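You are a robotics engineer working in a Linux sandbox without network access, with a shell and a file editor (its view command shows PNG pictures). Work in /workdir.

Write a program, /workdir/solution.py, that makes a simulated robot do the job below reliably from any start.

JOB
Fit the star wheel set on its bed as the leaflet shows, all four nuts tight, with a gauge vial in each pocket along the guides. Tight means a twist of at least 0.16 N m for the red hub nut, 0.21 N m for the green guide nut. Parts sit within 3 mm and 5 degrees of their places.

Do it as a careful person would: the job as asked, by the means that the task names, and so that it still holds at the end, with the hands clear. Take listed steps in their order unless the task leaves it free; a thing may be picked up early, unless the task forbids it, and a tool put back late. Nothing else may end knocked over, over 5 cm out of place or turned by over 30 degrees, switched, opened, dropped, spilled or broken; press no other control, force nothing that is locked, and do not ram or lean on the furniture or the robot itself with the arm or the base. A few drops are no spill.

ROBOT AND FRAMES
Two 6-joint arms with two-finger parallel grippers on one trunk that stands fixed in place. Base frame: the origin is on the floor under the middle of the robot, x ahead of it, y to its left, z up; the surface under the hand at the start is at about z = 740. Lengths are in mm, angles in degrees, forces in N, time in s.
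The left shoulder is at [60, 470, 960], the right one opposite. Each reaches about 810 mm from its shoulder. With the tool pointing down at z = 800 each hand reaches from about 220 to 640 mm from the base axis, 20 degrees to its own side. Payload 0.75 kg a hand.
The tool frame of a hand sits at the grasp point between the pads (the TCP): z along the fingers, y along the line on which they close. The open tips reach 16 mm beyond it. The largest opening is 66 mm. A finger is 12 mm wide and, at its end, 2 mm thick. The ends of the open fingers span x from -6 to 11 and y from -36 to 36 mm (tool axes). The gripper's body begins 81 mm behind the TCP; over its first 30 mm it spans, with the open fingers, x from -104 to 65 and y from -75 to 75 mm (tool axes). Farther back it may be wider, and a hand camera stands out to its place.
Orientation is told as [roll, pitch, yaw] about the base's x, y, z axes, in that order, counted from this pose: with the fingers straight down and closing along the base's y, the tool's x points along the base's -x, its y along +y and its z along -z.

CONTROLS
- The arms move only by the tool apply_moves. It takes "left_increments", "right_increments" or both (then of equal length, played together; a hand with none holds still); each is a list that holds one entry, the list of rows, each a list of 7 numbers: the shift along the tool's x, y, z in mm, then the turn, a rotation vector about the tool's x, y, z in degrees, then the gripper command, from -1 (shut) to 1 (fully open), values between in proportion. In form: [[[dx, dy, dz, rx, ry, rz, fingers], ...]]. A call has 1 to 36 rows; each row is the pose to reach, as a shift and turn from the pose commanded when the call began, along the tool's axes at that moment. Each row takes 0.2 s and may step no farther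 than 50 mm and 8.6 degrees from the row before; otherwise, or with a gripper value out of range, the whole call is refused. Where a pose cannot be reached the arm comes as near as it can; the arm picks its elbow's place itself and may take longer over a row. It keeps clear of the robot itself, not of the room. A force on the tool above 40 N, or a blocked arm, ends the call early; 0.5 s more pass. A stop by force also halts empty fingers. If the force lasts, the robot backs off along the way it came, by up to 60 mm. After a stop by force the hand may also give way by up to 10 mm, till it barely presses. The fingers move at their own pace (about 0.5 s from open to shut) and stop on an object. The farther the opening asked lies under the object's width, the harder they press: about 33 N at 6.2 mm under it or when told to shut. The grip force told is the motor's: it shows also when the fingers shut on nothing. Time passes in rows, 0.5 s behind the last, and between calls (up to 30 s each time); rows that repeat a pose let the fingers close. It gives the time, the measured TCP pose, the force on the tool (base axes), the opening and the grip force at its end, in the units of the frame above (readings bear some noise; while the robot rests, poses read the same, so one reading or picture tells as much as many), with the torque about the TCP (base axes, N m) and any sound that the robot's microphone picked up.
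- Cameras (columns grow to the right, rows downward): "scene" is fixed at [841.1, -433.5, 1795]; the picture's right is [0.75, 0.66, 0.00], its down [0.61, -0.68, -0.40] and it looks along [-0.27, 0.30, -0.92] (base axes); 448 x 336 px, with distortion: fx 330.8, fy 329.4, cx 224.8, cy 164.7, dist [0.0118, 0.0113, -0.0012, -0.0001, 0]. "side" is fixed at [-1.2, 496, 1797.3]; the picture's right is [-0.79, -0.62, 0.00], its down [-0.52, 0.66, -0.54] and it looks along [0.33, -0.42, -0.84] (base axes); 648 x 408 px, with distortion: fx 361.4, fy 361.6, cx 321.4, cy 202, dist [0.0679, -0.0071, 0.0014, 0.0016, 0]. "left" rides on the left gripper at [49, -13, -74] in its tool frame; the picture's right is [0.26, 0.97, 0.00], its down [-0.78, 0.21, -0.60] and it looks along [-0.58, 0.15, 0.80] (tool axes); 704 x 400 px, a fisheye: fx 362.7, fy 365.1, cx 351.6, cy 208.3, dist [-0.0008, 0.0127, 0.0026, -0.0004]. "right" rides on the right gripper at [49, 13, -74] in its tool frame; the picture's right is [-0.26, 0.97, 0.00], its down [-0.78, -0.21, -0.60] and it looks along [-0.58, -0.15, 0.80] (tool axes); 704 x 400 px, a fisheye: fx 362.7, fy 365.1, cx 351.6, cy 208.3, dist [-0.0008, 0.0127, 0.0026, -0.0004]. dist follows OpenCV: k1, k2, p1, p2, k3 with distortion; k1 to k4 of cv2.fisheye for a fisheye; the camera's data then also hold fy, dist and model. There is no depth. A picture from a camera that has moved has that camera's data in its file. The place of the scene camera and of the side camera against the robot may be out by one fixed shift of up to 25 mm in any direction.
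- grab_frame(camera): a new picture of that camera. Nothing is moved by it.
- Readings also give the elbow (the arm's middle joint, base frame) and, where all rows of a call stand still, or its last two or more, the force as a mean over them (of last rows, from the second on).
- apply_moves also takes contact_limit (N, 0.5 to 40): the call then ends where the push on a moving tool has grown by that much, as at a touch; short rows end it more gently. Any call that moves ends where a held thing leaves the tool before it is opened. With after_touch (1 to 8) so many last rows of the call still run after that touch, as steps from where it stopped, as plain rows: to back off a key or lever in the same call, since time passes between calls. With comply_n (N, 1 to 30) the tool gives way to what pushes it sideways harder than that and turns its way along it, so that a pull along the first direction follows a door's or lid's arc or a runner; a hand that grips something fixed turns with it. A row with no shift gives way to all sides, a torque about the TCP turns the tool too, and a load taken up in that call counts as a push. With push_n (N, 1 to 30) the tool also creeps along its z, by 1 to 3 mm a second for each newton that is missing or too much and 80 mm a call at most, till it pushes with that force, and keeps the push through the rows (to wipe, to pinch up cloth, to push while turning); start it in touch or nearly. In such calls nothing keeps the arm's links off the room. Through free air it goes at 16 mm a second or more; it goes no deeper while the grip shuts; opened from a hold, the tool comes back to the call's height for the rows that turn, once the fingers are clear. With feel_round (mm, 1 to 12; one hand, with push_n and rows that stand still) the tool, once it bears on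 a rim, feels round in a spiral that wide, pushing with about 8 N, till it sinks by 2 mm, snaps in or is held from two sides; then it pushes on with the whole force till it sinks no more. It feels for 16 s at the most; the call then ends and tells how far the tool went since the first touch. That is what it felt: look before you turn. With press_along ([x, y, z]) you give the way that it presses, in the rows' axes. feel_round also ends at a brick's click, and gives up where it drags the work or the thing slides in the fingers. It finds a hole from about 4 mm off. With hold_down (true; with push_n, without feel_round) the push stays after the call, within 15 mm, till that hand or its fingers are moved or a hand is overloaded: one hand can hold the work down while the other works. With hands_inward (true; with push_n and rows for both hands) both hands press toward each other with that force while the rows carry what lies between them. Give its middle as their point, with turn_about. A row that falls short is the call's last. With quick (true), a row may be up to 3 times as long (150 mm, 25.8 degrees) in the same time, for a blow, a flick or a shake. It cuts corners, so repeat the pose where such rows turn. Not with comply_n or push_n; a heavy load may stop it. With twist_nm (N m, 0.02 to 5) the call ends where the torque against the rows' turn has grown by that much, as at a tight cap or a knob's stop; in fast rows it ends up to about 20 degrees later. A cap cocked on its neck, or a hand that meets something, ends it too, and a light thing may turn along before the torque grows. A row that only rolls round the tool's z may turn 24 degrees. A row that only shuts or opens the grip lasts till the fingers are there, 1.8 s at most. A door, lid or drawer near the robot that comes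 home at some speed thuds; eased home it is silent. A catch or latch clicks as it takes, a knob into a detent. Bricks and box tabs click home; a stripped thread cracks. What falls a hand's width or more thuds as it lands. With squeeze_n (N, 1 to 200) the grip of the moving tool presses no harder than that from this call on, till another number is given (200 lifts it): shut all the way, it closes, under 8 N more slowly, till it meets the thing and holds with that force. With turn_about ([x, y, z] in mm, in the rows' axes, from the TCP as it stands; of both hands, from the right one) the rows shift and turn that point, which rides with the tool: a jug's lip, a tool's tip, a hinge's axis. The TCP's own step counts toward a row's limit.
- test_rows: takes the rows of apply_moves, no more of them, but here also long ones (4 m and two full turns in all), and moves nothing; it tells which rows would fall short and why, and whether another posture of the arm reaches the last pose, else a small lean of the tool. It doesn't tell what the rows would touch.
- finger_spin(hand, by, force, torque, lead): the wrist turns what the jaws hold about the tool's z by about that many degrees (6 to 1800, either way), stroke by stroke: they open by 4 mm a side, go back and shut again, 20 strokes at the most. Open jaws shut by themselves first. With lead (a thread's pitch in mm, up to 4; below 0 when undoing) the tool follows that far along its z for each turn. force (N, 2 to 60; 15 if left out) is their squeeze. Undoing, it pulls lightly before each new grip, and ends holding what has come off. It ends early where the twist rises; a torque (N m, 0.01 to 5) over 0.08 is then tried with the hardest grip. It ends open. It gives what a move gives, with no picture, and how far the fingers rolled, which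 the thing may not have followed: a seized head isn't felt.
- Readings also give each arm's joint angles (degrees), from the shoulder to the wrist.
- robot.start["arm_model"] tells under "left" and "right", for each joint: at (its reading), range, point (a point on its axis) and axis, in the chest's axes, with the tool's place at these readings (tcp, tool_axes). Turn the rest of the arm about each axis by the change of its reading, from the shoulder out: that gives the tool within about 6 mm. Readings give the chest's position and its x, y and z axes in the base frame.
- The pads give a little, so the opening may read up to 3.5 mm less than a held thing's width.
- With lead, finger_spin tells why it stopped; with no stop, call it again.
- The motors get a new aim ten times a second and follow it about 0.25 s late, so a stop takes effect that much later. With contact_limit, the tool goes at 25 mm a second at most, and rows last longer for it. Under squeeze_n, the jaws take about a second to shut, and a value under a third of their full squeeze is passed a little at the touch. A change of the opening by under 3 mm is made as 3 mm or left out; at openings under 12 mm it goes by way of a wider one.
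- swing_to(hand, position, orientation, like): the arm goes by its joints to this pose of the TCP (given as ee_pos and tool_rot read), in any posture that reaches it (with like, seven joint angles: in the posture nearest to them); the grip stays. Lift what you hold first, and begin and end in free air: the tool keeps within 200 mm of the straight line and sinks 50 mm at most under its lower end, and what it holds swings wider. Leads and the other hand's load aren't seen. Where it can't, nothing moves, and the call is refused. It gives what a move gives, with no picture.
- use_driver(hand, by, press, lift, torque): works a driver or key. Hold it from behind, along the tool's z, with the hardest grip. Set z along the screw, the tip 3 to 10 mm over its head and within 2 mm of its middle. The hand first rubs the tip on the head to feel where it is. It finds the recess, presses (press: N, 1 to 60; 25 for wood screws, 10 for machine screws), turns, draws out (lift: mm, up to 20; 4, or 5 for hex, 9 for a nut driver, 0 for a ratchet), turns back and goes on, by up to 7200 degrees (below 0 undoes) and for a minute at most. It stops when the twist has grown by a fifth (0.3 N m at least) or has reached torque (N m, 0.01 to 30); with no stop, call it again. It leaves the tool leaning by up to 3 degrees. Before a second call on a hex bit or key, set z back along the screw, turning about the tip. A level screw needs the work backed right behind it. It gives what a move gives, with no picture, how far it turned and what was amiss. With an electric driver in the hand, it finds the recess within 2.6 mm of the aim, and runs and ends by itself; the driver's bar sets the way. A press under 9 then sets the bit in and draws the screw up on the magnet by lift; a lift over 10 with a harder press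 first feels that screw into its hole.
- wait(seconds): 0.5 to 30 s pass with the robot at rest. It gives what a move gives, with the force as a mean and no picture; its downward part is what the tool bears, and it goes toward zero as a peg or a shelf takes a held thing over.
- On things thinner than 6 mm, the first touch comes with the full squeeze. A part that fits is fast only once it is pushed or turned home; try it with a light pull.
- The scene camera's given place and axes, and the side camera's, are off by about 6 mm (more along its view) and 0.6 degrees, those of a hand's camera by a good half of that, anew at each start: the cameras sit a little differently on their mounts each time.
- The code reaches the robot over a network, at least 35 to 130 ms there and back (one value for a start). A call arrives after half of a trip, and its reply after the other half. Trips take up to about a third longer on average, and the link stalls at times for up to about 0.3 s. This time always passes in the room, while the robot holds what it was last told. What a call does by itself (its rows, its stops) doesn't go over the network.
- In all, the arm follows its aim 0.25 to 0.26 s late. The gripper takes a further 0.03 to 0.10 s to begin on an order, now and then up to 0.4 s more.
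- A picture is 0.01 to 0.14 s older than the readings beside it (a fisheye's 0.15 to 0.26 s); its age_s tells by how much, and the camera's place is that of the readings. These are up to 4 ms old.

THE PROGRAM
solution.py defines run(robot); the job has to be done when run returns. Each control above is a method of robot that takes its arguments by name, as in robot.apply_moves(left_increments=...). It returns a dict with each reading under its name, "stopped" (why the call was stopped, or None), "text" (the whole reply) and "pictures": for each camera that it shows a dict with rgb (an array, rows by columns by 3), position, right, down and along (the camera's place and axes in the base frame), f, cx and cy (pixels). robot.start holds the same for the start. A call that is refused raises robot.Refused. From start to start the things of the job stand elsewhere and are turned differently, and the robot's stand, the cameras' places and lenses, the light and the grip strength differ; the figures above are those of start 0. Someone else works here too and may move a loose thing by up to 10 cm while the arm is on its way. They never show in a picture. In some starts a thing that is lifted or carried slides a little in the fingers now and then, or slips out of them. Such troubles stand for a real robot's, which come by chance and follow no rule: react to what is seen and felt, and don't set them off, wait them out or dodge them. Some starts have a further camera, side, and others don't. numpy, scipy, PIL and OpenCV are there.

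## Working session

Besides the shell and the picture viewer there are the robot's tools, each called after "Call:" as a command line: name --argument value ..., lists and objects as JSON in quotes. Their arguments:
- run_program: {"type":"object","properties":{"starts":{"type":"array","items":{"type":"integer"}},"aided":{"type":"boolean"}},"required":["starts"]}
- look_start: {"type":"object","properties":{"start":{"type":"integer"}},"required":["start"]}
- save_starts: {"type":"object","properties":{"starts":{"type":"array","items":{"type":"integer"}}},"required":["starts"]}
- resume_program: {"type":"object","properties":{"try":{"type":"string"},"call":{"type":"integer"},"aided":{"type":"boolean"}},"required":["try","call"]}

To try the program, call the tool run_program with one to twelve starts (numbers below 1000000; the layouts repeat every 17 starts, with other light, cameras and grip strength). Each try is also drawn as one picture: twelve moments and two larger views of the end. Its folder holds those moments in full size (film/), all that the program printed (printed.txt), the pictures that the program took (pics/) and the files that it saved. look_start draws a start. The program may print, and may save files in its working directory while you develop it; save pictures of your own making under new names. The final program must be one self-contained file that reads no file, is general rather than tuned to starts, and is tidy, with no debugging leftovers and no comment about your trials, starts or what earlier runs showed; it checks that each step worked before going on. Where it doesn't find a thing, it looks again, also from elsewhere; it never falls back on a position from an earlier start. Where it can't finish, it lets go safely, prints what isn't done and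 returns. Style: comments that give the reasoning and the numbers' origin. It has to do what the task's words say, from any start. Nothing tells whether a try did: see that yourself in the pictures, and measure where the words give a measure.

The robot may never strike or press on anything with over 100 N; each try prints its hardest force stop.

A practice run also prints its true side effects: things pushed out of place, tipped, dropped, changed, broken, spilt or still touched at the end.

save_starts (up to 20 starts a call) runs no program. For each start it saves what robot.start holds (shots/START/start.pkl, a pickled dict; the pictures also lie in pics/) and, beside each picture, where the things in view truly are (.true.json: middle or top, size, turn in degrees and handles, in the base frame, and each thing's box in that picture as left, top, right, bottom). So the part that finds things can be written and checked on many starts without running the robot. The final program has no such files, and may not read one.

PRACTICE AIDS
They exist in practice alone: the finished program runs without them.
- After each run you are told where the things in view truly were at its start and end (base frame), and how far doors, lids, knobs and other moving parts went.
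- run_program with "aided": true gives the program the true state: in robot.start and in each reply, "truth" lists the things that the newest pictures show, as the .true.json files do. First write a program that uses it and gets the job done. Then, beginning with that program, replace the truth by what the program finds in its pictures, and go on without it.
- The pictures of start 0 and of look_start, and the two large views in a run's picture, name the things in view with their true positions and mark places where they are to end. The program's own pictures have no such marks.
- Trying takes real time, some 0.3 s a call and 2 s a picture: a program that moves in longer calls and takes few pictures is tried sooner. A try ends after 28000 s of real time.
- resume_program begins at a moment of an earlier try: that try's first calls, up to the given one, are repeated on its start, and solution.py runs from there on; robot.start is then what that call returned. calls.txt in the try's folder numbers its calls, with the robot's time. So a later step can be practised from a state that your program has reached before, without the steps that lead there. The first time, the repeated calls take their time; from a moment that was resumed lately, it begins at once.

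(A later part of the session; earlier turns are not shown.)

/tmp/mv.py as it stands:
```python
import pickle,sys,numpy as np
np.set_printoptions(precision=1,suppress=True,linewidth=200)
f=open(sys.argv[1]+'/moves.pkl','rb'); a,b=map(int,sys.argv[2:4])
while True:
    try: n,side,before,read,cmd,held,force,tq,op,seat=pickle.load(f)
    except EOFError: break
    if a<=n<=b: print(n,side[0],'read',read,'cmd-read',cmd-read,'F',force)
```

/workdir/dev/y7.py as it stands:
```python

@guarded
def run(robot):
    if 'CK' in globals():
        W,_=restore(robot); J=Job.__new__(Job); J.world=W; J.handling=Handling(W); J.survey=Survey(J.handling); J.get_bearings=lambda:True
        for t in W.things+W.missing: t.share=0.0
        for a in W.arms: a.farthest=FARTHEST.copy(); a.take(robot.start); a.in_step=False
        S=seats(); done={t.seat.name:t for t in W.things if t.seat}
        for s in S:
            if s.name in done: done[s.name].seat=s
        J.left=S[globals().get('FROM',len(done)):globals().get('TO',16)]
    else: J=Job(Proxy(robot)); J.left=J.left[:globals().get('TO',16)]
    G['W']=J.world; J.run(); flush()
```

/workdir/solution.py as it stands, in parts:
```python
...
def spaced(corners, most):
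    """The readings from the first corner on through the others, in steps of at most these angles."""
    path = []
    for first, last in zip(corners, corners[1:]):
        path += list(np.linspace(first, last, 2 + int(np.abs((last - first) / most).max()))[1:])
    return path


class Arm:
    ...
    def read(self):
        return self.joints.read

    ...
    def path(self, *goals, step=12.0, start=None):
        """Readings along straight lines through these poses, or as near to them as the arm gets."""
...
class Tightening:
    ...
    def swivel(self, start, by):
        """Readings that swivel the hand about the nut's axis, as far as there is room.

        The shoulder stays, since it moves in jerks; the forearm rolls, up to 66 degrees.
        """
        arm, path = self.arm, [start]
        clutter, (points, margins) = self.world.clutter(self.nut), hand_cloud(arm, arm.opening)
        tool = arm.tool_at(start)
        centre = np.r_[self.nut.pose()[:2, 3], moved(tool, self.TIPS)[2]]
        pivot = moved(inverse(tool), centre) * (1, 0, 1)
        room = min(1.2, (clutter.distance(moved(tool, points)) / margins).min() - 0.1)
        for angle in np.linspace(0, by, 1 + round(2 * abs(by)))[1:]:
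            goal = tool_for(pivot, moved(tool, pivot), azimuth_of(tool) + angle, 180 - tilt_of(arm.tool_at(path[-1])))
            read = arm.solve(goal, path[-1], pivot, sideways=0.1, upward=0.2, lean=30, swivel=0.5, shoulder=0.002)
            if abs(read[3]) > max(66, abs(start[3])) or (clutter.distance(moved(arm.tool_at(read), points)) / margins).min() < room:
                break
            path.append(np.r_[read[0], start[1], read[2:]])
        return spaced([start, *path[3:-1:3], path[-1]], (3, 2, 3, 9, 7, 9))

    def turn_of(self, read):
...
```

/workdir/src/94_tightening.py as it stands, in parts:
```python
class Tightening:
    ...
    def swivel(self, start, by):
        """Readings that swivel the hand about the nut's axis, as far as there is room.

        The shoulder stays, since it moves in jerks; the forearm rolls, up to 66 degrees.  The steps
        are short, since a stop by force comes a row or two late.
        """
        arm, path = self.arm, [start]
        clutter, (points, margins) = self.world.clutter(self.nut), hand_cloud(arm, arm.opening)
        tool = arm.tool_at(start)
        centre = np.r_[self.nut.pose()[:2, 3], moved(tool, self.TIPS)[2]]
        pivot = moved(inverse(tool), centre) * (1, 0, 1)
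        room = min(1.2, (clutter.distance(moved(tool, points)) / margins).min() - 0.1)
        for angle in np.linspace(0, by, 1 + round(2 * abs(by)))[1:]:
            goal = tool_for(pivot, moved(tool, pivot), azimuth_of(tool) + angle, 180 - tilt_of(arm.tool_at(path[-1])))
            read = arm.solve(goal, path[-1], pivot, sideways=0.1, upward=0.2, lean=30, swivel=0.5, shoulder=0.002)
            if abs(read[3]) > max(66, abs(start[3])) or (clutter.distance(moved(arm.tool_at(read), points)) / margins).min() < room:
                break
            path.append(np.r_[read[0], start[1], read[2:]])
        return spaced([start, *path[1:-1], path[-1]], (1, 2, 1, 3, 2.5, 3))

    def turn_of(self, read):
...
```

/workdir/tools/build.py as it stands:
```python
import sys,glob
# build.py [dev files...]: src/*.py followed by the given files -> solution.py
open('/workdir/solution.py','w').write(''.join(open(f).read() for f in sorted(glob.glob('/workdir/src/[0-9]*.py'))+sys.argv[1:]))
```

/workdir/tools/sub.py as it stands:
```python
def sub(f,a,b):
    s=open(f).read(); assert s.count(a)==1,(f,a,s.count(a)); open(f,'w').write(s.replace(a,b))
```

```bash
cd /workdir; cat runs/056_start148/out.txt | grep -v "L0\|TROUBLE" | cut -c1-150 | sed 's/stopped in row/row/; s/(left hand): the force on the tool passed its limit//; s/(the readings.*//' ; python /tmp/mv.py runs/056_start148 634 643;  python /tmp/mv.py runs/056_start148 672 680; sed -n 634,643p runs/056_start148/calls.txt
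```

```text
TIGHT n547 green nut left stance (1, 61) [-33.4 68.0 39.5 -3.1 10.8 -0.1] (803.0, -35.0)
  L1 n550 t716 (803.0, -35.0) h 7.5 ye 1 [-39.3 -0.4 46.1] 
TIGHT n629 green nut left stance (1, 57) [-33.4 70.0 34.2 -3.6 18.1 0.4] (796.0, -42.0)
  L1 n632 t920 (796.0, -42.0) h 0.2 ye 2 [-41.5 -0.3 41.7] 
TIGHT n633 green nut left stance (2, 57) [-33.4 70.3 33.7 -3.4 18.1 0.2] (796.0, -42.0)
TIGHT n634 green nut left stance (-7, 53) [-33.4 68.6 34.6 -3.5 22.8 0.3] (796.0, -42.0)
  EMB [-7.1 -2.9 -0.9] a11 ph-19 y-42 w34.6 f-3 q69.1,29,22
     shut [-6.9 0.2 -1.0] a11 ph-19 y-42 w19.8 f-19 q69.1,29,22
  STOP 640 row 12  at 62 N 
     sound 0.0
  L1 n646 t948 (796.0, -15.0) h 0.3 ye -1 [-39.0 -0.3 43.8] 
TIGHT n647 green nut left stance (2, 57) [-33.4 70.3 33.8 -3.3 18.0 0.2] (796.0, -15.0)
  EMB [1.8 -0.9 -0.9] a4 ph15 y-15 w33.8 f2 q70.3,11,17
     sound 0.5
  L1 n657 t969 (796.0, -32.0) h 0.4 ye -0 [-38.8 -0.1 43.8] 
TIGHT n658 green nut left stance (1, 56) [-33.3 70.2 33.1 -3.6 19.7 0.5] (796.0, -32.0)
  EMB [0.8 -0.0 -1.5] a3 ph-2 y-32 w33.8 f-1 q70.2,8,18
     sound 0.5
  L1 n668 t991 (796.0, -45.0) h 0.4 ye 3 [-39.4 -0.5 43.7] 
TIGHT n669 green nut left stance (1, 56) [-33.3 70.3 33.1 -3.7 19.7 0.6] (796.0, -45.0)
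TIGHT n670 green nut left stance (-7, 53) [-33.3 68.5 34.9 -3.7 22.6 0.6] (796.0, -45.0)
  EMB [-6.8 0.4 -0.6] a11 ph-22 y-45 w34.6 f0 q69.0,29,22
  STOP 678 row 11  at 62 N 
     sound 0.0
  L1 n684 t1022 (796.0, -55.0) h 0.4 ye 1 [-39.2 -0.6 43.8] 
TIGHT n685 green nut left stance (1, 57) [-33.4 69.9 34.5 -3.4 17.7 0.2] (796.0, -55.0)
TIGHT n686 green nut left stance (-4, 53) [-33.4 70.2 31.4 -3.5 24.4 0.3] (796.0, -55.0)
  EMB [-4.2 -0.8 0.7] a12 ph27 y-55 w33.8 f-7 q70.1,29,23
  STOP 690 row 16  at 45 N 
     sound 0.25
  L1 n696 t1042 (796.0, -55.0) h 0.4 ye 1 [-40.0 2.0 44.8] 
TIGHT n697 green nut left stance (1, 57) [-33.4 69.8 34.6 -3.4 17.6 0.2] (796.0, -55.0)
TIGHT n698 green nut left stance (-4, 53) [-33.4 70.2 31.5 -3.4 24.4 0.3] (796.0, -55.0)
  EMB [-4.7 0.4 -0.4] a12 ph27 y-55 w34.6 f-9 q70.2,31,23
  STOP 704 row 21  at 42 N 
     sound 0.25
  L1 n710 t1064 (796.0, -56.0) h 0.4 ye 1 [-39.9 -1.0 43.4] 
TIGHT n711 green nut left stance (1, 57) [-33.3 69.9 34.5 -3.4 17.7 0.2] (796.0, -56.0)
TIGHT n712 green nut left stance (-4, 53) [-33.3 70.2 31.4 -3.4 24.5 0.3] (796.0, -56.0)
  EMB [-3.4 0.5 0.8] a12 ph26 y-56 w34.6 f1 q70.2,32,23
  STOP 717 row 21  at 42 N 
     sound 0.25
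  L1 n723 t1087 (796.0, -56.0) h 0.4 ye 1 [-41.1 -0.3 43.0] 
TIGHT n724 green nut left stance (1, 57) [-33.4 69.9 34.4 -3.4 17.8 0.2] (796.0, -56.0)
TIGHT n725 green nut left stance (-4, 53) [-33.4 70.3 31.2 -3.4 24.6 0.2] (796.0, -56.0)
  EMB [-3.5 -0.2 0.3] a12 ph26 y-56 w34.6 f0 q70.2,31,22
  STOP 730 row 26  at 42 N 
     sound 0.25
  L1 n736 t1110 (796.0, -56.0) h 0.4 ye 0 [-40.0 1.9 43.5] 
  TIGHTENED t1110 green nut short of stop -21
checkpoint s9 737
   look 741 bed 0.60 n332 x2 [0.9 -0.1 0.1 -0.0 -0.0 0.1] | wheel 0.46 n96 x1 [0.5 -0.5 -1.0 -0.0 0.0 0.0] | spacer 0.78 n16 x0 | wheel 0.81 n726 x4 [
REVIEW []
634 l read [-33.3  54.7  52.2  -4.1  22.6   0.8] cmd-read [ 0.1 -3.  -0.3  0.5 -0.  -0.5] F [ 5.3 -3.7 -1.6]
635 l read [-33.4  69.   30.2  -3.6  33.6   0.4] cmd-read [-0.1  0.1 -2.2  0.2  1.1 -0.2] F [-7.7  5.   0.5]
636 l read [-36.6  69.   36.   27.   22.2 -36.2] cmd-read [-0.3 -0.5  0.1  1.6 -0.7 -1.4] F [-3.9  3.6  2.7]
637 l read [-37.   69.1  35.8  29.   21.8 -38.1] cmd-read [-0.1 -0.6 -0.6  0.5 -0.4 -0.5] F [-2.2  1.8  1.7]
638 l read [-36.8  69.1  35.7  29.   22.1 -38.6] cmd-read [-0.3 -0.6 -0.6  0.5 -0.7  0.1] F [-15.4  13.4   4.9]
639 l read [-31.4  68.8  34.8 -21.2  23.3  21.3] cmd-read [ 0.2 -0.3 -0.4 -0.3 -0.9  0.6] F [-18.2  11.9   8. ]
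640 l read [-29.1  69.2  36.6 -37.7  23.3  39.5] cmd-read [-0.1 -0.7  0.1 -5.5 -2.2  7.2] F [-25.9  18.1  13.2]
641 l read [-29.   69.3  36.5 -38.   23.4  39.3] cmd-read [-0.1 -2.  -0.2  0.1 -0.3  0.2] F [ 3.9 -2.3 -0.2]
642 l read [-29.   69.1  36.5 -37.6  23.3  38.9] cmd-read [-0.1 -1.9 -0.3 -0.4 -0.2  0.6] F [ 0.2 -0.2 -0.5]
643 l read [-33.3  69.8  27.8  -4.   35.1   0.9] cmd-read [-0.2 -0.  -1.1  0.5  0.4 -0.7] F [-5.  3.  1.]
672 l read [-36.8  68.7  36.7  28.6  21.8 -37.8] cmd-read [-0.1 -0.3 -0.4  0.  -0.4  0.1] F [ 1.2 -0.6  2.4]
673 l read [-36.8  69.   36.5  29.6  21.5 -38.8] cmd-read [-0.1 -0.6 -0.2  1.  -0.7 -0.8] F [-4.2  3.5  2.5]
674 l read [-36.8  68.9  36.4  29.1  21.8 -38.2] cmd-read [-0.1 -0.5 -1.   0.1  0.1  0. ] F [-5.7  5.   1.8]
675 l read [-36.8  69.   35.9  29.4  22.  -38.1] cmd-read [ 0.1 -0.6 -0.7  0.3 -0.1 -0.5] F [0.7 0.8 1.5]
676 l read [-36.9  69.   36.   29.5  21.9 -38.5] cmd-read [ 0.1 -0.6 -0.8  0.1 -0.1 -0.1] F [-9.6  5.5  6. ]
677 l read [-31.3  69.   34.3 -21.2  24.   21.4] cmd-read [ 0.3 -0.6  0.5 -1.3 -1.7  1.6] F [-21.   13.8  12.2]
678 l read [-28.8  69.1  36.8 -40.2  23.8  41.9] cmd-read [-0.4 -0.7  0.1 -2.3 -2.7  4. ] F [-12.8   9.3   7.3]
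679 l read [-28.7  69.1  36.8 -40.5  24.   41.5] cmd-read [-0.1 -1.9 -0.4  0.  -0.4  0.4] F [-4.   3.7  1. ]
680 l read [-29.   69.   37.  -40.   23.8  41.6] cmd-read [ 0.1 -1.8 -0.6 -0.5 -0.2  0.3] F [-3.5  1.3  0. ]
634 922.3 s apply_moves
635 925.5 s apply_moves
636 927.4 s apply_moves
637 928.2 s apply_moves
638 929.3 s apply_moves
639 937.2 s apply_moves
640 940.2 s apply_moves
641 941.0 s swing_to
642 942.1 s apply_moves
643 944.1 s apply_moves
```

```bash
cd /workdir; PYTHONPATH=tools python - <<'E'
from sub import sub
f='src/94_tightening.py'
sub(f,"""        return spaced([start, *path[1:-1], path[-1]], (1, 2, 1, 3, 2.5, 3))
""","""        return spaced([start, *path[3:-1:3], path[-1]], (3, 2, 3, 9, 7, 9))
""")
sub(f,"""        The shoulder stays, since it moves in jerks; the forearm rolls, up to 66 degrees.  The steps
        are short, since a stop by force comes a row or two late.
""","""        The shoulder stays, since it moves in jerks; the forearm rolls, up to 66 degrees.
""")
E
python tools/build.py; cp solution.py old/src_only_057.py; diff old/src_only_054.py old/src_only_057.py; python tools/build.py dev/h.py dev/spy.py dev/y7.py; python -c "import ast;ast.parse(open('solution.py').read())"
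```

```text
714a715
>         self.held = None
720d720
<         self.held = None
738a739,743
>         # Sent to its end with a part, the shoulder may stick short of it; the other joints then make up for that.
>         if not self.held:
>             self.farthest = FARTHEST.copy()
>         elif self.command[1] > HIGHEST[1] - 0.1:
>             self.farthest[1] = angles[1]
765c770
<             limits = np.clip(NEAREST - read, -10, -1e-6), np.clip(FARTHEST - read, 0, 10)
---
>             limits = np.clip(NEAREST - read, -10, -1e-6), np.clip(self.farthest - read, 0, 10)
2185c2190,2191
<         if height > (4.5 if "nut" in part.kind.name else 2.5):
---
>         # The height of a slim part is told less well; but a vial can only catch on a wheel, 22 mm up.
>         if height > {"vial": 8, "red nut": 4.5, "green nut": 4.5}.get(part.kind.name, 2.5):
```

Call:
run_program --starts '[200,201,202,203,204,205,206,207,208,209,210,211]' --aided false

```text
start 200: the program ran to its end; ended at 2340 s after 1330 calls; force stops 4, the hardest at 54 N; side effects: none; picture: runs/057_start200/film.png
truly, at the start (base frame, mm): shaft collar middle [461.0, 31.0, 746.0], turned 95.0 degrees; star wheel middle [651.0, -189.0, 751.0], turned 146.0 degrees; curved guide middle [570.0, 327.0, 745.0], turned -86.0 degrees; star wheel middle [617.0, -421.0, 751.0], turned 145.0 degrees; curved guide middle [710.0, 277.0, 745.0], turned -88.0 degrees; post spacer middle [440.0, -52.0, 746.0], turned 58.0 degrees; post spacer middle [400.0, 9.0, 746.0], turned -85.0 degrees; post spacer middle [408.0, -341.0, 746.0], turned -145.0 degrees; gauge vial middle [412.0, 183.0, 771.0], turned -38.0 degrees; gauge vial middle [423.0, 341.0, 771.0], turned 151.0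 degrees; gauge vial middle [379.0, 113.0, 771.0], turned 73.0 degrees; gauge vial middle [441.0, -139.0, 771.0], turned 6.0 degrees; red hub nut middle [517.0, -267.0, 753.0], turned -83.0 degrees; green guide nut middle [535.0, 512.0, 753.0], turned 176.0 degrees; green guide nut middle [486.0, 190.0, 753.0], turned -74.0 degrees; green guide nut middle [339.0, 242.0, 753.0], turned 155.0 degrees
truly, at the end (base frame, mm): star wheel middle [614.0, 30.0, 797.0], turned 180.0 degrees; curved guide middle [656.0, 30.0, 791.0], turned -90.0 degrees; star wheel middle [614.0, 30.0, 775.0], turned 180.0 degrees; curved guide middle [656.0, 29.0, 769.0], turned -90.0 degrees; post spacer middle [614.0, 118.0, 780.0], turned -64.0 degrees; post spacer middle [614.0, -57.0, 780.0], turned 141.0 degrees; gauge vial middle [667.0, 8.0, 783.0], turned -43.0 degrees; gauge vial middle [636.0, -23.0, 783.0], turned 162.0 degrees; gauge vial middle [636.0, 83.0, 783.0], turned 64.0 degrees; gauge vial middle [667.0, 52.0, 783.0], turned 32.0 degrees; red hub nut middle [614.0, 30.0, 821.0], turned -71.0 degrees; green guide nut middle [702.0, 30.0, 809.0], turned 115.0 degrees; green guide nut middle [614.0, 117.0, 809.0], turned -128.0 degrees; green guide nut middle [614.0, -58.0, 809.0], turned 158.0 degrees
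n591 the left arm was stopped: stopped in row 15 (left hand): the force on the tool passed its limit at 54 N (the readings are from after the stop); the commanded pose is now the measured one
n603 the left arm was stopped: stopped in row 13 (left hand): the force on the tool passed its limit at 53 N (the readings are from after the stop); the commanded pose is now the measured one
n618 the left arm was stopped: stopped in row 11 (left hand): the force on the tool passed its limit at 44 N (the readings are from after the stop); the commanded pose is now the measured one
n630 the left arm was stopped: stopped in row 6 (left hand): the force on the tool passed its limit at 40 N (the readings are from after the stop); the commanded pose is now the measured one

start 201: the program ran to its end; ended at 2492 s after 1451 calls; force stops 0; side effects: none; picture: runs/057_start201/film.png
truly, at the start (base frame, mm): shaft collar middle [455.0, -159.0, 746.0], turned -68.0 degrees; star wheel middle [736.0, -281.0, 751.0], turned -104.0 degrees; curved guide middle [536.0, 295.0, 745.0], turned -90.0 degrees; star wheel middle [534.0, -321.0, 751.0], turned -110.0 degrees; curved guide middle [671.0, 307.0, 745.0], turned -95.0 degrees; post spacer middle [415.0, -217.0, 746.0], turned 85.0 degrees; post spacer middle [545.0, -185.0, 746.0], turned -115.0 degrees; post spacer middle [423.0, -99.0, 746.0], turned -26.0 degrees; gauge vial middle [341.0, 6.0, 771.0], turned 77.0 degrees; gauge vial middle [376.0, 154.0, 771.0], turned 94.0 degrees; gauge vial middle [372.0, 255.0, 771.0], turned 153.0 degrees; gauge vial middle [429.0, 174.0, 771.0], turned -93.0 degrees; red hub nut middle [347.0, -231.0, 753.0], turned -121.0 degrees; green guide nut middle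 [288.0, 295.0, 753.0], turned 53.0 degrees; green guide nut middle [350.0, 349.0, 753.0], turned -161.0 degrees; green guide nut middle [439.0, 65.0, 753.0], turned 94.0 degrees
truly, at the end (base frame, mm): shaft collar middle [565.0, 30.0, 758.0], turned -159.0 degrees; star wheel middle [564.0, 30.0, 775.0], turned -90.0 degrees; curved guide middle [607.0, 29.0, 769.0], turned -90.0 degrees; star wheel middle [564.0, 30.0, 797.0], turned -180.0 degrees; curved guide middle [606.0, 30.0, 791.0], turned -90.0 degrees; post spacer middle [564.0, 117.0, 780.0], turned 135.0 degrees; post spacer middle [565.0, -58.0, 780.0], turned -102.0 degrees; post spacer middle [652.0, 30.0, 780.0], turned -21.0 degrees; gauge vial middle [618.0, 53.0, 783.0], turned 106.0 degrees; gauge vial middle [618.0, 8.0, 783.0], turned 67.0 degrees; gauge vial middle [586.0, -23.0, 783.0], turned 23.0 degrees; gauge vial middle [587.0, 83.0, 783.0], turned -94.0 degrees; red hub nut middle [564.0, 30.0, 821.0], turned 168.0 degrees; green guide nut middle [564.0, -58.0, 809.0], turned 97.0 degrees; green guide nut middle [652.0, 30.0, 809.0], turned -139.0 degrees; green guide nut middle [564.0, 117.0, 809.0], turned 48.0 degrees
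n145 the guide is not where it was
n414 the right arm has fallen short

start 202: the program ran to its end; ended at 2576 s after 1536 calls; force stops 4, the hardest at 73 N; side effects: none; picture: runs/057_start202/film.png
truly, at the start (base frame, mm): shaft collar middle [323.0, -42.0, 746.0], turned -135.0 degrees; star wheel middle [642.0, -176.0, 751.0], turned -58.0 degrees; curved guide middle [558.0, 291.0, 745.0], turned 92.0 degrees; star wheel middle [722.0, -394.0, 751.0], turned -92.0 degrees; curved guide middle [733.0, 325.0, 745.0], turned -89.0 degrees; post spacer middle [506.0, -277.0, 746.0], turned -152.0 degrees; post spacer middle [371.0, -226.0, 746.0], turned 115.0 degrees; post spacer middle [508.0, -234.0, 746.0], turned 54.0 degrees; gauge vial middle [427.0, 369.0, 771.0], turned 65.0 degrees; gauge vial middle [490.0, -113.0, 771.0], turned -103.0 degrees; gauge vial middle [486.0, -5.0, 771.0], turned 136.0 degrees; gauge vial middle [503.0, -184.0, 771.0], turned 31.0 degrees; red hub nut middle [358.0, -340.0, 753.0], turned 114.0 degrees; green guide nut middle [322.0, 88.0, 753.0], turned 141.0 degrees; green guide nut middle [407.0, 152.0, 753.0], turned 147.0 degrees; green guide nut middle [500.0, 431.0, 753.0], turned 67.0 degrees
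truly, at the end (base frame, mm): star wheel middle [614.0, 30.0, 797.0], turned -1.0 degrees; curved guide middle [657.0, 30.0, 791.0], turned -90.0 degrees; star wheel middle [614.0, 30.0, 775.0], turned -91.0 degrees; curved guide middle [657.0, 29.0, 769.0], turned -90.0 degrees; post spacer middle [614.0, 117.0, 780.0], turned 165.0 degrees; post spacer middle [614.0, -58.0, 780.0], turned 36.0 degrees; gauge vial middle [638.0, 83.0, 783.0], turned -19.0 degrees; gauge vial middle [669.0, 51.0, 783.0], turned -108.0 degrees; gauge vial middle [667.0, 7.0, 783.0], turned -135.0 degrees; gauge vial middle [636.0, -23.0, 783.0], turned 124.0 degrees; red hub nut middle [614.0, 30.0, 821.0], turned -138.0 degrees; green guide nut middle [614.0, -57.0, 809.0], turned 60.0 degrees; green guide nut middle [701.0, 30.0, 809.0], turned 117.0 degrees; green guide nut middle [614.0, 117.0, 809.0], turned -8.0 degrees
n752 the left arm was stopped: stopped in row 15 (left hand): the force on the tool passed its limit at 73 N (the readings are from after the stop); the commanded pose is now the measured one
n788 the left arm was stopped: stopped in row 12 (left hand): the force on the tool passed its limit at 53 N (the readings are from after the stop); the commanded pose is now the measured one
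n800 the left arm was stopped: stopped in row 7 (left hand): the force on the tool passed its limit at 44 N (the readings are from after the stop); the commanded pose is now the measured one
n812 the left arm was stopped: stopped in row 12 (left hand): the force on the tool passed its limit at 53 N (the readings are from after the stop); the commanded pose is now the measured one

start 203: the program ran to its end; ended at 2433 s after 1440 calls; force stops 6, the hardest at 56 N; side effects: none; picture: runs/057_start203/film.png
truly, at the start (base frame, mm): shaft collar middle [339.0, -182.0, 746.0], turned -82.0 degrees; star wheel middle [676.0, -229.0, 751.0], turned -93.0 degrees; curved guide middle [574.0, 281.0, 745.0], turned -90.0 degrees; star wheel middle [637.0, -354.0, 751.0], turned -127.0 degrees; curved guide middle [717.0, 300.0, 745.0], turned -97.0 degrees; post spacer middle [492.0, -345.0, 746.0], turned -68.0 degrees; post spacer middle [508.0, -222.0, 746.0], turned -54.0 degrees; post spacer middle [436.0, -402.0, 746.0], turned -18.0 degrees; gauge vial middle [470.0, -90.0, 771.0], turned -156.0 degrees; gauge vial middle [474.0, 51.0, 771.0], turned 46.0 degrees; gauge vial middle [483.0, 170.0, 771.0], turned 167.0 degrees; gauge vial middle [395.0, 52.0, 771.0], turned 83.0 degrees; red hub nut middle [488.0, -156.0, 753.0], turned -64.0 degrees; green guide nut middle [486.0, 254.0, 753.0], turned -92.0 degrees; green guide nut middle [424.0, 353.0, 753.0], turned 56.0 degrees; green guide nut middle [372.0, 133.0, 753.0], turned 67.0 degrees
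truly, at the end (base frame, mm): shaft collar middle [613.0, 30.0, 758.0], turned -48.0 degrees; star wheel middle [614.0, 30.0, 797.0], turned -90.0 degrees; curved guide middle [656.0, 29.0, 791.0], turned -90.0 degrees; star wheel middle [614.0, 30.0, 775.0], turned -91.0 degrees; curved guide middle [656.0, 30.0, 769.0], turned -90.0 degrees; post spacer middle [701.0, 30.0, 780.0], turned -27.0 degrees; post spacer middle [614.0, -57.0, 780.0], turned -22.0 degrees; post spacer middle [615.0, 117.0, 780.0], turned 47.0 degrees; gauge vial middle [669.0, 51.0, 783.0], turned -134.0 degrees; gauge vial middle [638.0, 83.0, 783.0], turned 55.0 degrees; gauge vial middle [667.0, 7.0, 783.0], turned 176.0 degrees; gauge vial middle [636.0, -23.0, 783.0], turned 78.0 degrees; red hub nut middle [614.0, 30.0, 821.0], turned -81.0 degrees; green guide nut middle [702.0, 30.0, 809.0], turned -126.0 degrees; green guide nut middle [614.0, -58.0, 809.0], turned 98.0 degrees; green guide nut middle [614.0, 117.0, 809.0], turned 46.0 degrees
n678 the left arm was stopped: stopped in row 8 (left hand): the force on the tool passed its limit at 45 N (the readings are from after the stop); the commanded pose is now the measured one
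n693 the left arm was stopped: stopped in row 7 (left hand): the force on the tool passed its limit at 40 N (the readings are from after the stop); the commanded pose is now the measured one
n716 the left arm was stopped: stopped in row 14 (left hand): the force on the tool passed its limit at 55 N (the readings are from after the stop); the commanded pose is now the measured one
n728 the left arm was stopped: stopped in row 13 (left hand): the force on the tool passed its limit at 53 N (the readings are from after the stop); the commanded pose is now the measured one
n740 the left arm was stopped: stopped in row 14 (left hand): the force on the tool passed its limit at 53 N (the readings are from after the stop); the commanded pose is now the measured one
n752 the left arm was stopped: stopped in row 15 (left hand): the force on the tool passed its limit at 56 N (the readings are from after the stop); the commanded pose is now the measured one

start 204: the program ran to its end; ended at 2786 s after 1657 calls; force stops 9, the hardest at 56 N; side effects: none; picture: runs/057_start204/film.png
truly, at the start (base frame, mm): shaft collar middle [287.0, -154.0, 746.0], turned 94.0 degrees; star wheel middle [683.0, -195.0, 751.0], turned -70.0 degrees; curved guide middle [414.0, 450.0, 745.0], turned -73.0 degrees; star wheel middle [649.0, -406.0, 751.0], turned 135.0 degrees; curved guide middle [684.0, 322.0, 745.0], turned -122.0 degrees; post spacer middle [333.0, -308.0, 746.0], turned -112.0 degrees; post spacer middle [429.0, -203.0, 746.0], turned -170.0 degrees; post spacer middle [556.0, -228.0, 746.0], turned -33.0 degrees; gauge vial middle [427.0, 144.0, 771.0], turned 156.0 degrees; gauge vial middle [460.0, 27.0, 771.0], turned 142.0 degrees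; gauge vial middle [404.0, -92.0, 771.0], turned -32.0 degrees; gauge vial middle [460.0, -133.0, 771.0], turned 108.0 degrees; red hub nut middle [516.0, -287.0, 753.0], turned -178.0 degrees; green guide nut middle [465.0, 196.0, 753.0], turned -85.0 degrees; green guide nut middle [503.0, 301.0, 753.0], turned 154.0 degrees; green guide nut middle [407.0, 260.0, 753.0], turned 110.0 degrees
truly, at the end (base frame, mm): shaft collar middle [613.0, 30.0, 758.0], turned 148.0 degrees; star wheel middle [614.0, 30.0, 797.0], turned -90.0 degrees; curved guide middle [656.0, 30.0, 791.0], turned -90.0 degrees; star wheel middle [614.0, 30.0, 775.0], turned 179.0 degrees; curved guide middle [657.0, 29.0, 769.0], turned -90.0 degrees; post spacer middle [613.0, -58.0, 780.0], turned -3.0 degrees; post spacer middle [614.0, 118.0, 780.0], turned -105.0 degrees; post spacer middle [702.0, 30.0, 780.0], turned 34.0 degrees; gauge vial middle [666.0, 8.0, 783.0], turned 168.0 degrees; gauge vial middle [636.0, -23.0, 783.0], turned 148.0 degrees; gauge vial middle [636.0, 83.0, 783.0], turned -11.0 degrees; gauge vial middle [667.0, 52.0, 783.0], turned 100.0 degrees; red hub nut middle [614.0, 30.0, 821.0], turned -143.0 degrees; green guide nut middle [614.0, 117.0, 809.0], turned -125.0 degrees; green guide nut middle [614.0, -58.0, 809.0], turned 106.0 degrees; green guide nut middle [702.0, 30.0, 809.0], turned 120.0 degrees
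n383 the left spacer has shifted in the fingers
n742 the left arm was stopped: stopped in row 16 (left hand): the force on the tool passed its limit at 56 N (the readings are from after the stop); the commanded pose is now the measured one
n830 the left arm was stopped: stopped in row 9 (left hand): the force on the tool passed its limit at 43 N (the readings are from after the stop); the commanded pose is now the measured one
n844 the left arm was stopped: stopped in row 15 (left hand): the force on the tool passed its limit at 54 N (the readings are from after the stop); the commanded pose is now the measured one
n857 the left arm was stopped: stopped in row 9 (left hand): the force on the tool passed its limit at 40 N (the readings are from after the stop); the commanded pose is now the measured one
n873 the left arm was stopped: stopped in row 8 (left hand): the force on the tool passed its limit at 42 N (the readings are from after the stop); the commanded pose is now the measured one
n887 the left arm was stopped: stopped in row 15 (left hand): the force on the tool passed its limit at 52 N (the readings are from after the stop); the commanded pose is now the measured one
n903 the left arm was stopped: stopped in row 13 (left hand): the force on the tool passed its limit at 54 N (the readings are from after the stop); the commanded pose is now the measured one
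n1080 the left arm was stopped: stopped in row 20 (left hand): the force on the tool passed its limit at 45 N (the readings are from after the stop); the commanded pose is now the measured one
n1110 the left arm was stopped: stopped in row 20 (left hand): the force on the tool passed its limit at 50 N (the readings are from after the stop); the commanded pose is now the measured one

start 205: the program ran to its end; ended at 2518 s after 1439 calls; force stops 0; side effects: none; picture: runs/057_start205/film.png
truly, at the start (base frame, mm): shaft collar middle [330.0, -290.0, 746.0], turned 137.0 degrees; star wheel middle [684.0, -182.0, 751.0], turned -77.0 degrees; curved guide middle [564.0, 340.0, 745.0], turned -103.0 degrees; star wheel middle [659.0, -345.0, 751.0], turned 87.0 degrees; curved guide middle [720.0, 317.0, 745.0], turned -89.0 degrees; post spacer middle [465.0, -166.0, 746.0], turned -22.0 degrees; post spacer middle [396.0, -176.0, 746.0], turned -40.0 degrees; post spacer middle [531.0, -227.0, 746.0], turned -9.0 degrees; gauge vial middle [443.0, 139.0, 771.0], turned -119.0 degrees; gauge vial middle [528.0, -161.0, 771.0], turned -26.0 degrees; gauge vial middle [459.0, -94.0, 771.0], turned 80.0 degrees; gauge vial middle [404.0, -380.0, 771.0], turned -99.0 degrees; red hub nut middle [466.0, 20.0, 753.0], turned 56.0 degrees; green guide nut middle [325.0, 211.0, 753.0], turned -92.0 degrees; green guide nut middle [356.0, -52.0, 753.0], turned -117.0 degrees; green guide nut middle [372.0, 361.0, 753.0], turned 166.0 degrees
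truly, at the end (base frame, mm): shaft collar middle [614.0, 29.0, 758.0], turned -92.0 degrees; star wheel middle [614.0, 30.0, 775.0], turned -91.0 degrees; curved guide middle [657.0, 29.0, 791.0], turned -90.0 degrees; star wheel middle [614.0, 30.0, 797.0], turned 179.0 degrees; curved guide middle [657.0, 29.0, 769.0], turned -90.0 degrees; post spacer middle [614.0, -58.0, 780.0], turned -49.0 degrees; post spacer middle [702.0, 29.0, 780.0], turned -21.0 degrees; post spacer middle [614.0, 117.0, 780.0], turned 53.0 degrees; gauge vial middle [668.0, 7.0, 783.0], turned -107.0 degrees; gauge vial middle [637.0, 82.0, 783.0], turned 15.0 degrees; gauge vial middle [668.0, 52.0, 783.0], turned 78.0 degrees; gauge vial middle [636.0, -24.0, 783.0], turned 179.0 degrees; red hub nut middle [614.0, 30.0, 821.0], turned 84.0 degrees; green guide nut middle [614.0, 117.0, 809.0], turned 172.0 degrees; green guide nut middle [702.0, 30.0, 809.0], turned -122.0 degrees; green guide nut middle [614.0, -58.0, 809.0], turned -65.0 degrees

start 206: the program ran to its end; ended at 4743 s after 2863 calls; force stops 8, the hardest at 62 N; side effects: none; picture: runs/057_start206/film.png
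truly, at the start (base frame, mm): shaft collar middle [372.0, -394.0, 746.0], turned 147.0 degrees; star wheel middle [701.0, -208.0, 751.0], turned -75.0 degrees; curved guide middle [572.0, 274.0, 745.0], turned -92.0 degrees; star wheel middle [672.0, -354.0, 751.0], turned -141.0 degrees; curved guide middle [725.0, 305.0, 745.0], turned -89.0 degrees; post spacer middle [560.0, -148.0, 746.0], turned -178.0 degrees; post spacer middle [474.0, -159.0, 746.0], turned 88.0 degrees; post spacer middle [514.0, -270.0, 746.0], turned 13.0 degrees; gauge vial middle [520.0, -207.0, 771.0], turned -124.0 degrees; gauge vial middle [353.0, 273.0, 771.0], turned 54.0 degrees; gauge vial middle [387.0, -216.0, 771.0], turned -93.0 degrees; gauge vial middle [516.0, -435.0, 771.0], turned 109.0 degrees; red hub nut middle [382.0, 87.0, 753.0], turned -94.0 degrees; green guide nut middle [405.0, 445.0, 753.0], turned -54.0 degrees; green guide nut middle [468.0, 64.0, 753.0], turned -7.0 degrees; green guide nut middle [349.0, 193.0, 753.0], turned -72.0 degrees
truly, at the end (base frame, mm): shaft collar middle [614.0, 30.0, 758.0], turned -132.0 degrees; star wheel middle [614.0, 30.0, 797.0], turned -91.0 degrees; curved guide middle [657.0, 29.0, 791.0], turned -90.0 degrees; star wheel middle [614.0, 30.0, 775.0], turned -90.0 degrees; curved guide middle [656.0, 29.0, 769.0], turned -90.0 degrees; post spacer middle [614.0, -57.0, 780.0], turned 172.0 degrees; post spacer middle [615.0, 117.0, 780.0], turned 143.0 degrees; post spacer middle [701.0, 30.0, 780.0], turned 74.0 degrees; gauge vial middle [520.0, -207.0, 771.0], turned -124.0 degrees; gauge vial middle [353.0, 273.0, 771.0], turned 54.0 degrees; gauge vial middle [387.0, -216.0, 771.0], turned -93.0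 degrees; gauge vial middle [516.0, -435.0, 771.0], turned 109.0 degrees; red hub nut middle [382.0, 87.0, 753.0], turned -94.0 degrees; green guide nut middle [405.0, 445.0, 753.0], turned -54.0 degrees; green guide nut middle [702.0, 30.0, 809.0], turned 5.0 degrees; green guide nut middle [349.0, 193.0, 753.0], turned -72.0 degrees
n160 the guide does not lie in the fingers as it should
n194 the guide does not lie in the fingers as it should
n977 the left arm was stopped: stopped in row 2 (left hand): the force on the tool passed its limit at 48 N (the readings are from after the stop); the commanded pose is now the measured one
n1192 the left arm was stopped: stopped in row 5 (left hand): the force on the tool passed its limit at 52 N (the readings are from after the stop); the commanded pose is now the measured one
n1779 the green nut does not get tight
n1913 the left arm was stopped: stopped in row 2 (left hand): the force on the tool passed its limit at 40 N (the readings are from after the stop); the commanded pose is now the measured one
n1996 the left arm was stopped: stopped in row 5 (left hand): the force on the tool passed its limit at 62 N (the readings are from after the stop); the commanded pose is now the measured one
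n2150 the left arm was stopped: stopped in row 2 (left hand): the force on the tool passed its limit at 50 N (the readings are from after the stop); the commanded pose is now the measured one
n2529 the left arm was stopped: stopped in row 8 (left hand): the force on the tool passed its limit at 40 N (the readings are from after the stop); the commanded pose is now the measured one
n2740 the green nut does not get tight
n2817 the left arm was stopped: stopped in row 2 (left hand): the force on the tool passed its limit at 40 N (the readings are from after the stop); the commanded pose is now the measured one
n2858 the left arm was stopped: stopped in row 2 (left hand): the force on the tool passed its limit at 40 N (the readings are from after the stop); the commanded pose is now the measured one
not done: the middle green nut, the left green nut, the right green nut, the red nut, the vial at 22.5 degrees, the vial at -22.5 degrees, the vial at 67.5 degrees, the vial at -67.5 degrees

start 207: the program ran to its end; ended at 3030 s after 1770 calls; force stops 4, the hardest at 64 N; side effects: none; picture: runs/057_start207/film.png
truly, at the start (base frame, mm): shaft collar middle [350.0, -188.0, 746.0], turned -24.0 degrees; star wheel middle [615.0, -187.0, 751.0], turned -76.0 degrees; curved guide middle [490.0, 297.0, 745.0], turned -86.0 degrees; star wheel middle [674.0, -350.0, 751.0], turned 1.0 degrees; curved guide middle [667.0, 315.0, 745.0], turned -92.0 degrees; post spacer middle [292.0, -312.0, 746.0], turned -12.0 degrees; post spacer middle [429.0, -412.0, 746.0], turned -59.0 degrees; post spacer middle [322.0, -269.0, 746.0], turned 36.0 degrees; gauge vial middle [365.0, 157.0, 771.0], turned 9.0 degrees; gauge vial middle [410.0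, 104.0, 771.0], turned 149.0 degrees; gauge vial middle [394.0, -10.0, 771.0], turned -22.0 degrees; gauge vial middle [445.0, -95.0, 771.0], turned -76.0 degrees; red hub nut middle [389.0, -110.0, 753.0], turned 179.0 degrees; green guide nut middle [349.0, 236.0, 753.0], turned -129.0 degrees; green guide nut middle [302.0, 83.0, 753.0], turned -86.0 degrees; green guide nut middle [411.0, 448.0, 753.0], turned -67.0 degrees
truly, at the end (base frame, mm): shaft collar middle [563.0, 30.0, 758.0], turned -4.0 degrees; star wheel middle [564.0, 30.0, 775.0], turned -91.0 degrees; curved guide middle [606.0, 30.0, 791.0], turned -90.0 degrees; star wheel middle [564.0, 30.0, 797.0], turned 0.0 degrees; curved guide middle [606.0, 30.0, 769.0], turned -90.0 degrees; post spacer middle [563.0, -58.0, 780.0], turned -69.0 degrees; post spacer middle [651.0, 30.0, 780.0], turned 4.0 degrees; post spacer middle [564.0, 117.0, 780.0], turned 72.0 degrees; gauge vial middle [618.0, 8.0, 783.0], turned -19.0 degrees; gauge vial middle [587.0, 83.0, 783.0], turned 160.0 degrees; gauge vial middle [617.0, 53.0, 783.0], turned 52.0 degrees; gauge vial middle [586.0, -23.0, 783.0], turned 16.0 degrees; red hub nut middle [564.0, 30.0, 821.0], turned -162.0 degrees; green guide nut middle [652.0, 30.0, 809.0], turned -76.0 degrees; green guide nut middle [564.0, 118.0, 809.0], turned -69.0 degrees; green guide nut middle [564.0, -58.0, 809.0], turned 99.0 degrees
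n249 the right arm was stopped: stopped in row 24 (right hand): the force on the tool passed its limit at 42 N (the readings are from after the stop); the commanded pose is now the measured one
n279 the right arm was stopped: stopped in row 23 (right hand): the force on the tool passed its limit at 64 N (the readings are from after the stop); the commanded pose is now the measured one
n767 the green nut is not where it was
n1254 the left arm was stopped: stopped in row 7 (left hand): the held thing left the tool; the commanded pose is now the measured one
n1421 the left arm was stopped: stopped in row 6 (left hand): the force on the tool passed its limit at 40 N (the readings are from after the stop); the commanded pose is now the measured one
n1525 the left arm was stopped: stopped in row 1 (left hand): the force on the tool passed its limit at 46 N (the readings are from after the stop); the commanded pose is now the measured one

start 208: the program ran to its end; ended at 2688 s after 1549 calls; force stops 1, the hardest at 45 N; side effects: none; picture: runs/057_start208/film.png
truly, at the start (base frame, mm): shaft collar middle [458.0, 223.0, 746.0], turned 94.0 degrees; star wheel middle [701.0, -238.0, 751.0], turned -97.0 degrees; curved guide middle [519.0, 360.0, 745.0], turned -9.0 degrees; star wheel middle [584.0, -287.0, 751.0], turned -133.0 degrees; curved guide middle [713.0, 311.0, 745.0], turned -93.0 degrees; post spacer middle [447.0, -41.0, 746.0], turned 74.0 degrees; post spacer middle [392.0, -329.0, 746.0], turned 3.0 degrees; post spacer middle [455.0, -324.0, 746.0], turned 127.0 degrees; gauge vial middle [611.0, 198.0, 771.0], turned 125.0 degrees; gauge vial middle [392.0, -190.0, 771.0], turned -29.0 degrees; gauge vial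 middle [506.0, -145.0, 771.0], turned -77.0 degrees; gauge vial middle [478.0, -90.0, 771.0], turned 117.0 degrees; red hub nut middle [358.0, 28.0, 753.0], turned -173.0 degrees; green guide nut middle [542.0, 227.0, 753.0], turned 21.0 degrees; green guide nut middle [334.0, 94.0, 753.0], turned 26.0 degrees; green guide nut middle [333.0, 293.0, 753.0], turned -80.0 degrees
truly, at the end (base frame, mm): shaft collar middle [613.0, 30.0, 758.0], turned 95.0 degrees; star wheel middle [614.0, 30.0, 797.0], turned -90.0 degrees; curved guide middle [656.0, 30.0, 791.0], turned -90.0 degrees; star wheel middle [614.0, 30.0, 775.0], turned -90.0 degrees; curved guide middle [657.0, 30.0, 769.0], turned -90.0 degrees; post spacer middle [614.0, 118.0, 780.0], turned 67.0 degrees; post spacer middle [614.0, -57.0, 780.0], turned 61.0 degrees; gauge vial middle [635.0, 84.0, 783.0], turned 121.0 degrees; gauge vial middle [668.0, 53.0, 783.0], turned -11.0 degrees; gauge vial middle [635.0, -24.0, 783.0], turned -165.0 degrees; gauge vial middle [668.0, 8.0, 783.0], turned -179.0 degrees; red hub nut middle [614.0, 30.0, 821.0], turned -100.0 degrees; green guide nut middle [702.0, 30.0, 809.0], turned -4.0 degrees; green guide nut middle [614.0, 117.0, 809.0], turned -1.0 degrees; green guide nut middle [614.0, -58.0, 809.0], turned -74.0 degrees
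n1302 the left arm was stopped: stopped in row 5 (left hand): the force on the tool passed its limit at 45 N (the readings are from after the stop); the commanded pose is now the measured one

start 209: the program ran to its end; ended at 2671 s after 1552 calls; force stops 0; side effects: none; picture: runs/057_start209/film.png
truly, at the start (base frame, mm): shaft collar middle [321.0, -123.0, 746.0], turned 65.0 degrees; star wheel middle [663.0, -204.0, 751.0], turned -75.0 degrees; curved guide middle [515.0, 285.0, 745.0], turned -96.0 degrees; star wheel middle [510.0, -403.0, 751.0], turned 102.0 degrees; curved guide middle [672.0, 301.0, 745.0], turned -97.0 degrees; post spacer middle [345.0, 160.0, 746.0], turned -115.0 degrees; post spacer middle [395.0, -2.0, 746.0], turned 138.0 degrees; post spacer middle [346.0, -307.0, 746.0], turned 121.0 degrees; gauge vial middle [444.0, -79.0, 771.0], turned -114.0 degrees; gauge vial middle [285.0, 214.0, 771.0], turned -58.0 degrees; gauge vial middle [320.0, 8.0, 771.0], turned 119.0 degrees; gauge vial middle [292.0, -322.0, 771.0], turned -107.0 degrees; red hub nut middle [537.0, -160.0, 753.0], turned 15.0 degrees; green guide nut middle [408.0, 87.0, 753.0], turned 110.0 degrees; green guide nut middle [417.0, 445.0, 753.0], turned -92.0 degrees; green guide nut middle [455.0, 145.0, 753.0], turned 57.0 degrees
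truly, at the end (base frame, mm): shaft collar middle [563.0, 30.0, 758.0], turned 113.0 degrees; star wheel middle [564.0, 30.0, 775.0], turned -90.0 degrees; curved guide middle [606.0, 30.0, 791.0], turned -90.0 degrees; star wheel middle [564.0, 30.0, 797.0], turned -90.0 degrees; curved guide middle [605.0, 30.0, 769.0], turned -90.0 degrees; post spacer middle [564.0, 117.0, 780.0], turned -107.0 degrees; post spacer middle [652.0, 29.0, 780.0], turned -132.0 degrees; post spacer middle [564.0, -57.0, 780.0], turned 67.0 degrees; gauge vial middle [617.0, 8.0, 783.0], turned 158.0 degrees; gauge vial middle [587.0, 83.0, 783.0], turned -106.0 degrees; gauge vial middle [618.0, 51.0, 783.0], turned 148.0 degrees; gauge vial middle [586.0, -23.0, 783.0], turned -13.0 degrees; red hub nut middle [564.0, 30.0, 821.0], turned -14.0 degrees; green guide nut middle [564.0, -58.0, 809.0], turned 158.0 degrees; green guide nut middle [564.0, 117.0, 809.0], turned -135.0 degrees; green guide nut middle [652.0, 30.0, 809.0], turned 43.0 degrees
n654 the green nut is not where it was
n1151 the left arm was stopped: stopped in row 10 (left hand): the held thing left the tool; the commanded pose is now the measured one
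n1367 the right arm was stopped: stopped in row 6 (right hand): the held thing left the tool; the commanded pose is now the measured one

start 210: the program ran to its end; ended at 2609 s after 1538 calls; force stops 0; side effects: none; picture: runs/057_start210/film.png
truly, at the start (base frame, mm): shaft collar middle [370.0, -289.0, 746.0], turned -149.0 degrees; star wheel middle [693.0, -203.0, 751.0], turned -72.0 degrees; curved guide middle [586.0, 295.0, 745.0], turned -90.0 degrees; star wheel middle [637.0, -389.0, 751.0], turned -40.0 degrees; curved guide middle [708.0, 270.0, 745.0], turned -92.0 degrees; post spacer middle [516.0, -120.0, 746.0], turned 58.0 degrees; post spacer middle [351.0, -86.0, 746.0], turned 105.0 degrees; post spacer middle [576.0, -230.0, 746.0], turned 11.0 degrees; gauge vial middle [374.0, 326.0, 771.0], turned -131.0 degrees; gauge vial middle [537.0, -175.0, 771.0], turned -12.0 degrees; gauge vial middle [449.0, -28.0, 771.0], turned 39.0 degrees; gauge vial middle [373.0, 113.0, 771.0], turned -22.0 degrees; red hub nut middle [502.0, -270.0, 753.0], turned 71.0 degrees; green guide nut middle [393.0, 380.0, 753.0], turned 73.0 degrees; green guide nut middle [442.0, 286.0, 753.0], turned 28.0 degrees; green guide nut middle [426.0, 98.0, 753.0], turned 152.0 degrees
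truly, at the end (base frame, mm): shaft collar middle [614.0, 30.0, 758.0], turned 178.0 degrees; star wheel middle [614.0, 30.0, 797.0], turned -90.0 degrees; curved guide middle [656.0, 30.0, 791.0], turned -90.0 degrees; star wheel middle [614.0, 30.0, 775.0], turned 0.0 degrees; curved guide middle [656.0, 29.0, 769.0], turned -90.0 degrees; post spacer middle [615.0, 117.0, 780.0], turned 106.0 degrees; post spacer middle [702.0, 30.0, 780.0], turned 143.0 degrees; post spacer middle [614.0, -57.0, 780.0], turned 4.0 degrees; gauge vial middle [636.0, -22.0, 783.0], turned -104.0 degrees; gauge vial middle [668.0, 8.0, 783.0], turned 1.0 degrees; gauge vial middle [668.0, 53.0, 783.0], turned 101.0 degrees; gauge vial middle [636.0, 83.0, 783.0], turned -20.0 degrees; red hub nut middle [614.0, 30.0, 821.0], turned 94.0 degrees; green guide nut middle [614.0, -58.0, 809.0], turned -78.0 degrees; green guide nut middle [614.0, 117.0, 809.0], turned -66.0 degrees; green guide nut middle [701.0, 30.0, 809.0], turned 177.0 degrees
n146 the left arm was stopped: stopped in row 6 (left hand): the held thing left the tool; the commanded pose is now the measured one
n974 the green nut is not where it was
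n992 the green nut is not where it was
n1010 the green nut is not where it was

start 211: the program ran to its end; ended at 2914 s after 1654 calls; force stops 0; side effects: none; picture: runs/057_start211/film.png
truly, at the start (base frame, mm): shaft collar middle [338.0, 1.0, 746.0], turned 160.0 degrees; star wheel middle [715.0, -194.0, 751.0], turned -81.0 degrees; curved guide middle [526.0, 341.0, 745.0], turned 99.0 degrees; star wheel middle [649.0, -383.0, 751.0], turned -4.0 degrees; curved guide middle [723.0, 291.0, 745.0], turned -97.0 degrees; post spacer middle [498.0, -422.0, 746.0], turned 154.0 degrees; post spacer middle [615.0, -116.0, 746.0], turned 81.0 degrees; post spacer middle [478.0, -348.0, 746.0], turned 173.0 degrees; gauge vial middle [451.0, 43.0, 771.0], turned 79.0 degrees; gauge vial middle [426.0, -14.0, 771.0], turned 176.0 degrees; gauge vial middle [457.0, 119.0, 771.0], turned -49.0 degrees; gauge vial middle [553.0, -265.0, 771.0], turned -168.0 degrees; red hub nut middle [521.0, -172.0, 753.0], turned -59.0 degrees; green guide nut middle [382.0, 103.0, 753.0], turned 92.0 degrees; green guide nut middle [291.0, 157.0, 753.0], turned 118.0 degrees; green guide nut middle [392.0, 247.0, 753.0], turned 95.0 degrees
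truly, at the end (base frame, mm): shaft collar middle [613.0, 30.0, 758.0], turned -101.0 degrees; star wheel middle [614.0, 30.0, 797.0], turned -87.0 degrees; curved guide middle [656.0, 30.0, 791.0], turned -90.0 degrees; star wheel middle [614.0, 30.0, 775.0], turned 93.0 degrees; curved guide middle [656.0, 29.0, 769.0], turned -90.0 degrees; post spacer middle [701.0, 30.0, 780.0], turned -136.0 degrees; post spacer middle [614.0, -57.0, 780.0], turned 79.0 degrees; post spacer middle [614.0, 117.0, 780.0], turned -119.0 degrees; gauge vial middle [634.0, 84.0, 783.0], turned 92.0 degrees; gauge vial middle [667.0, 54.0, 783.0], turned -114.0 degrees; gauge vial middle [639.0, -21.0, 783.0], turned -70.0 degrees; gauge vial middle [669.0, 9.0, 783.0], turned -144.0 degrees; red hub nut middle [614.0, 30.0, 821.0], turned -17.0 degrees; green guide nut middle [701.0, 30.0, 809.0], turned 118.0 degrees; green guide nut middle [614.0, -58.0, 809.0], turned 1.0 degrees; green guide nut middle [614.0, 117.0, 809.0], turned 112.0 degrees
n432 no hand gets a guide there
n462 no hand gets a guide there
the vial at 67.5 degrees was fitted, but is not seen at the last look
```

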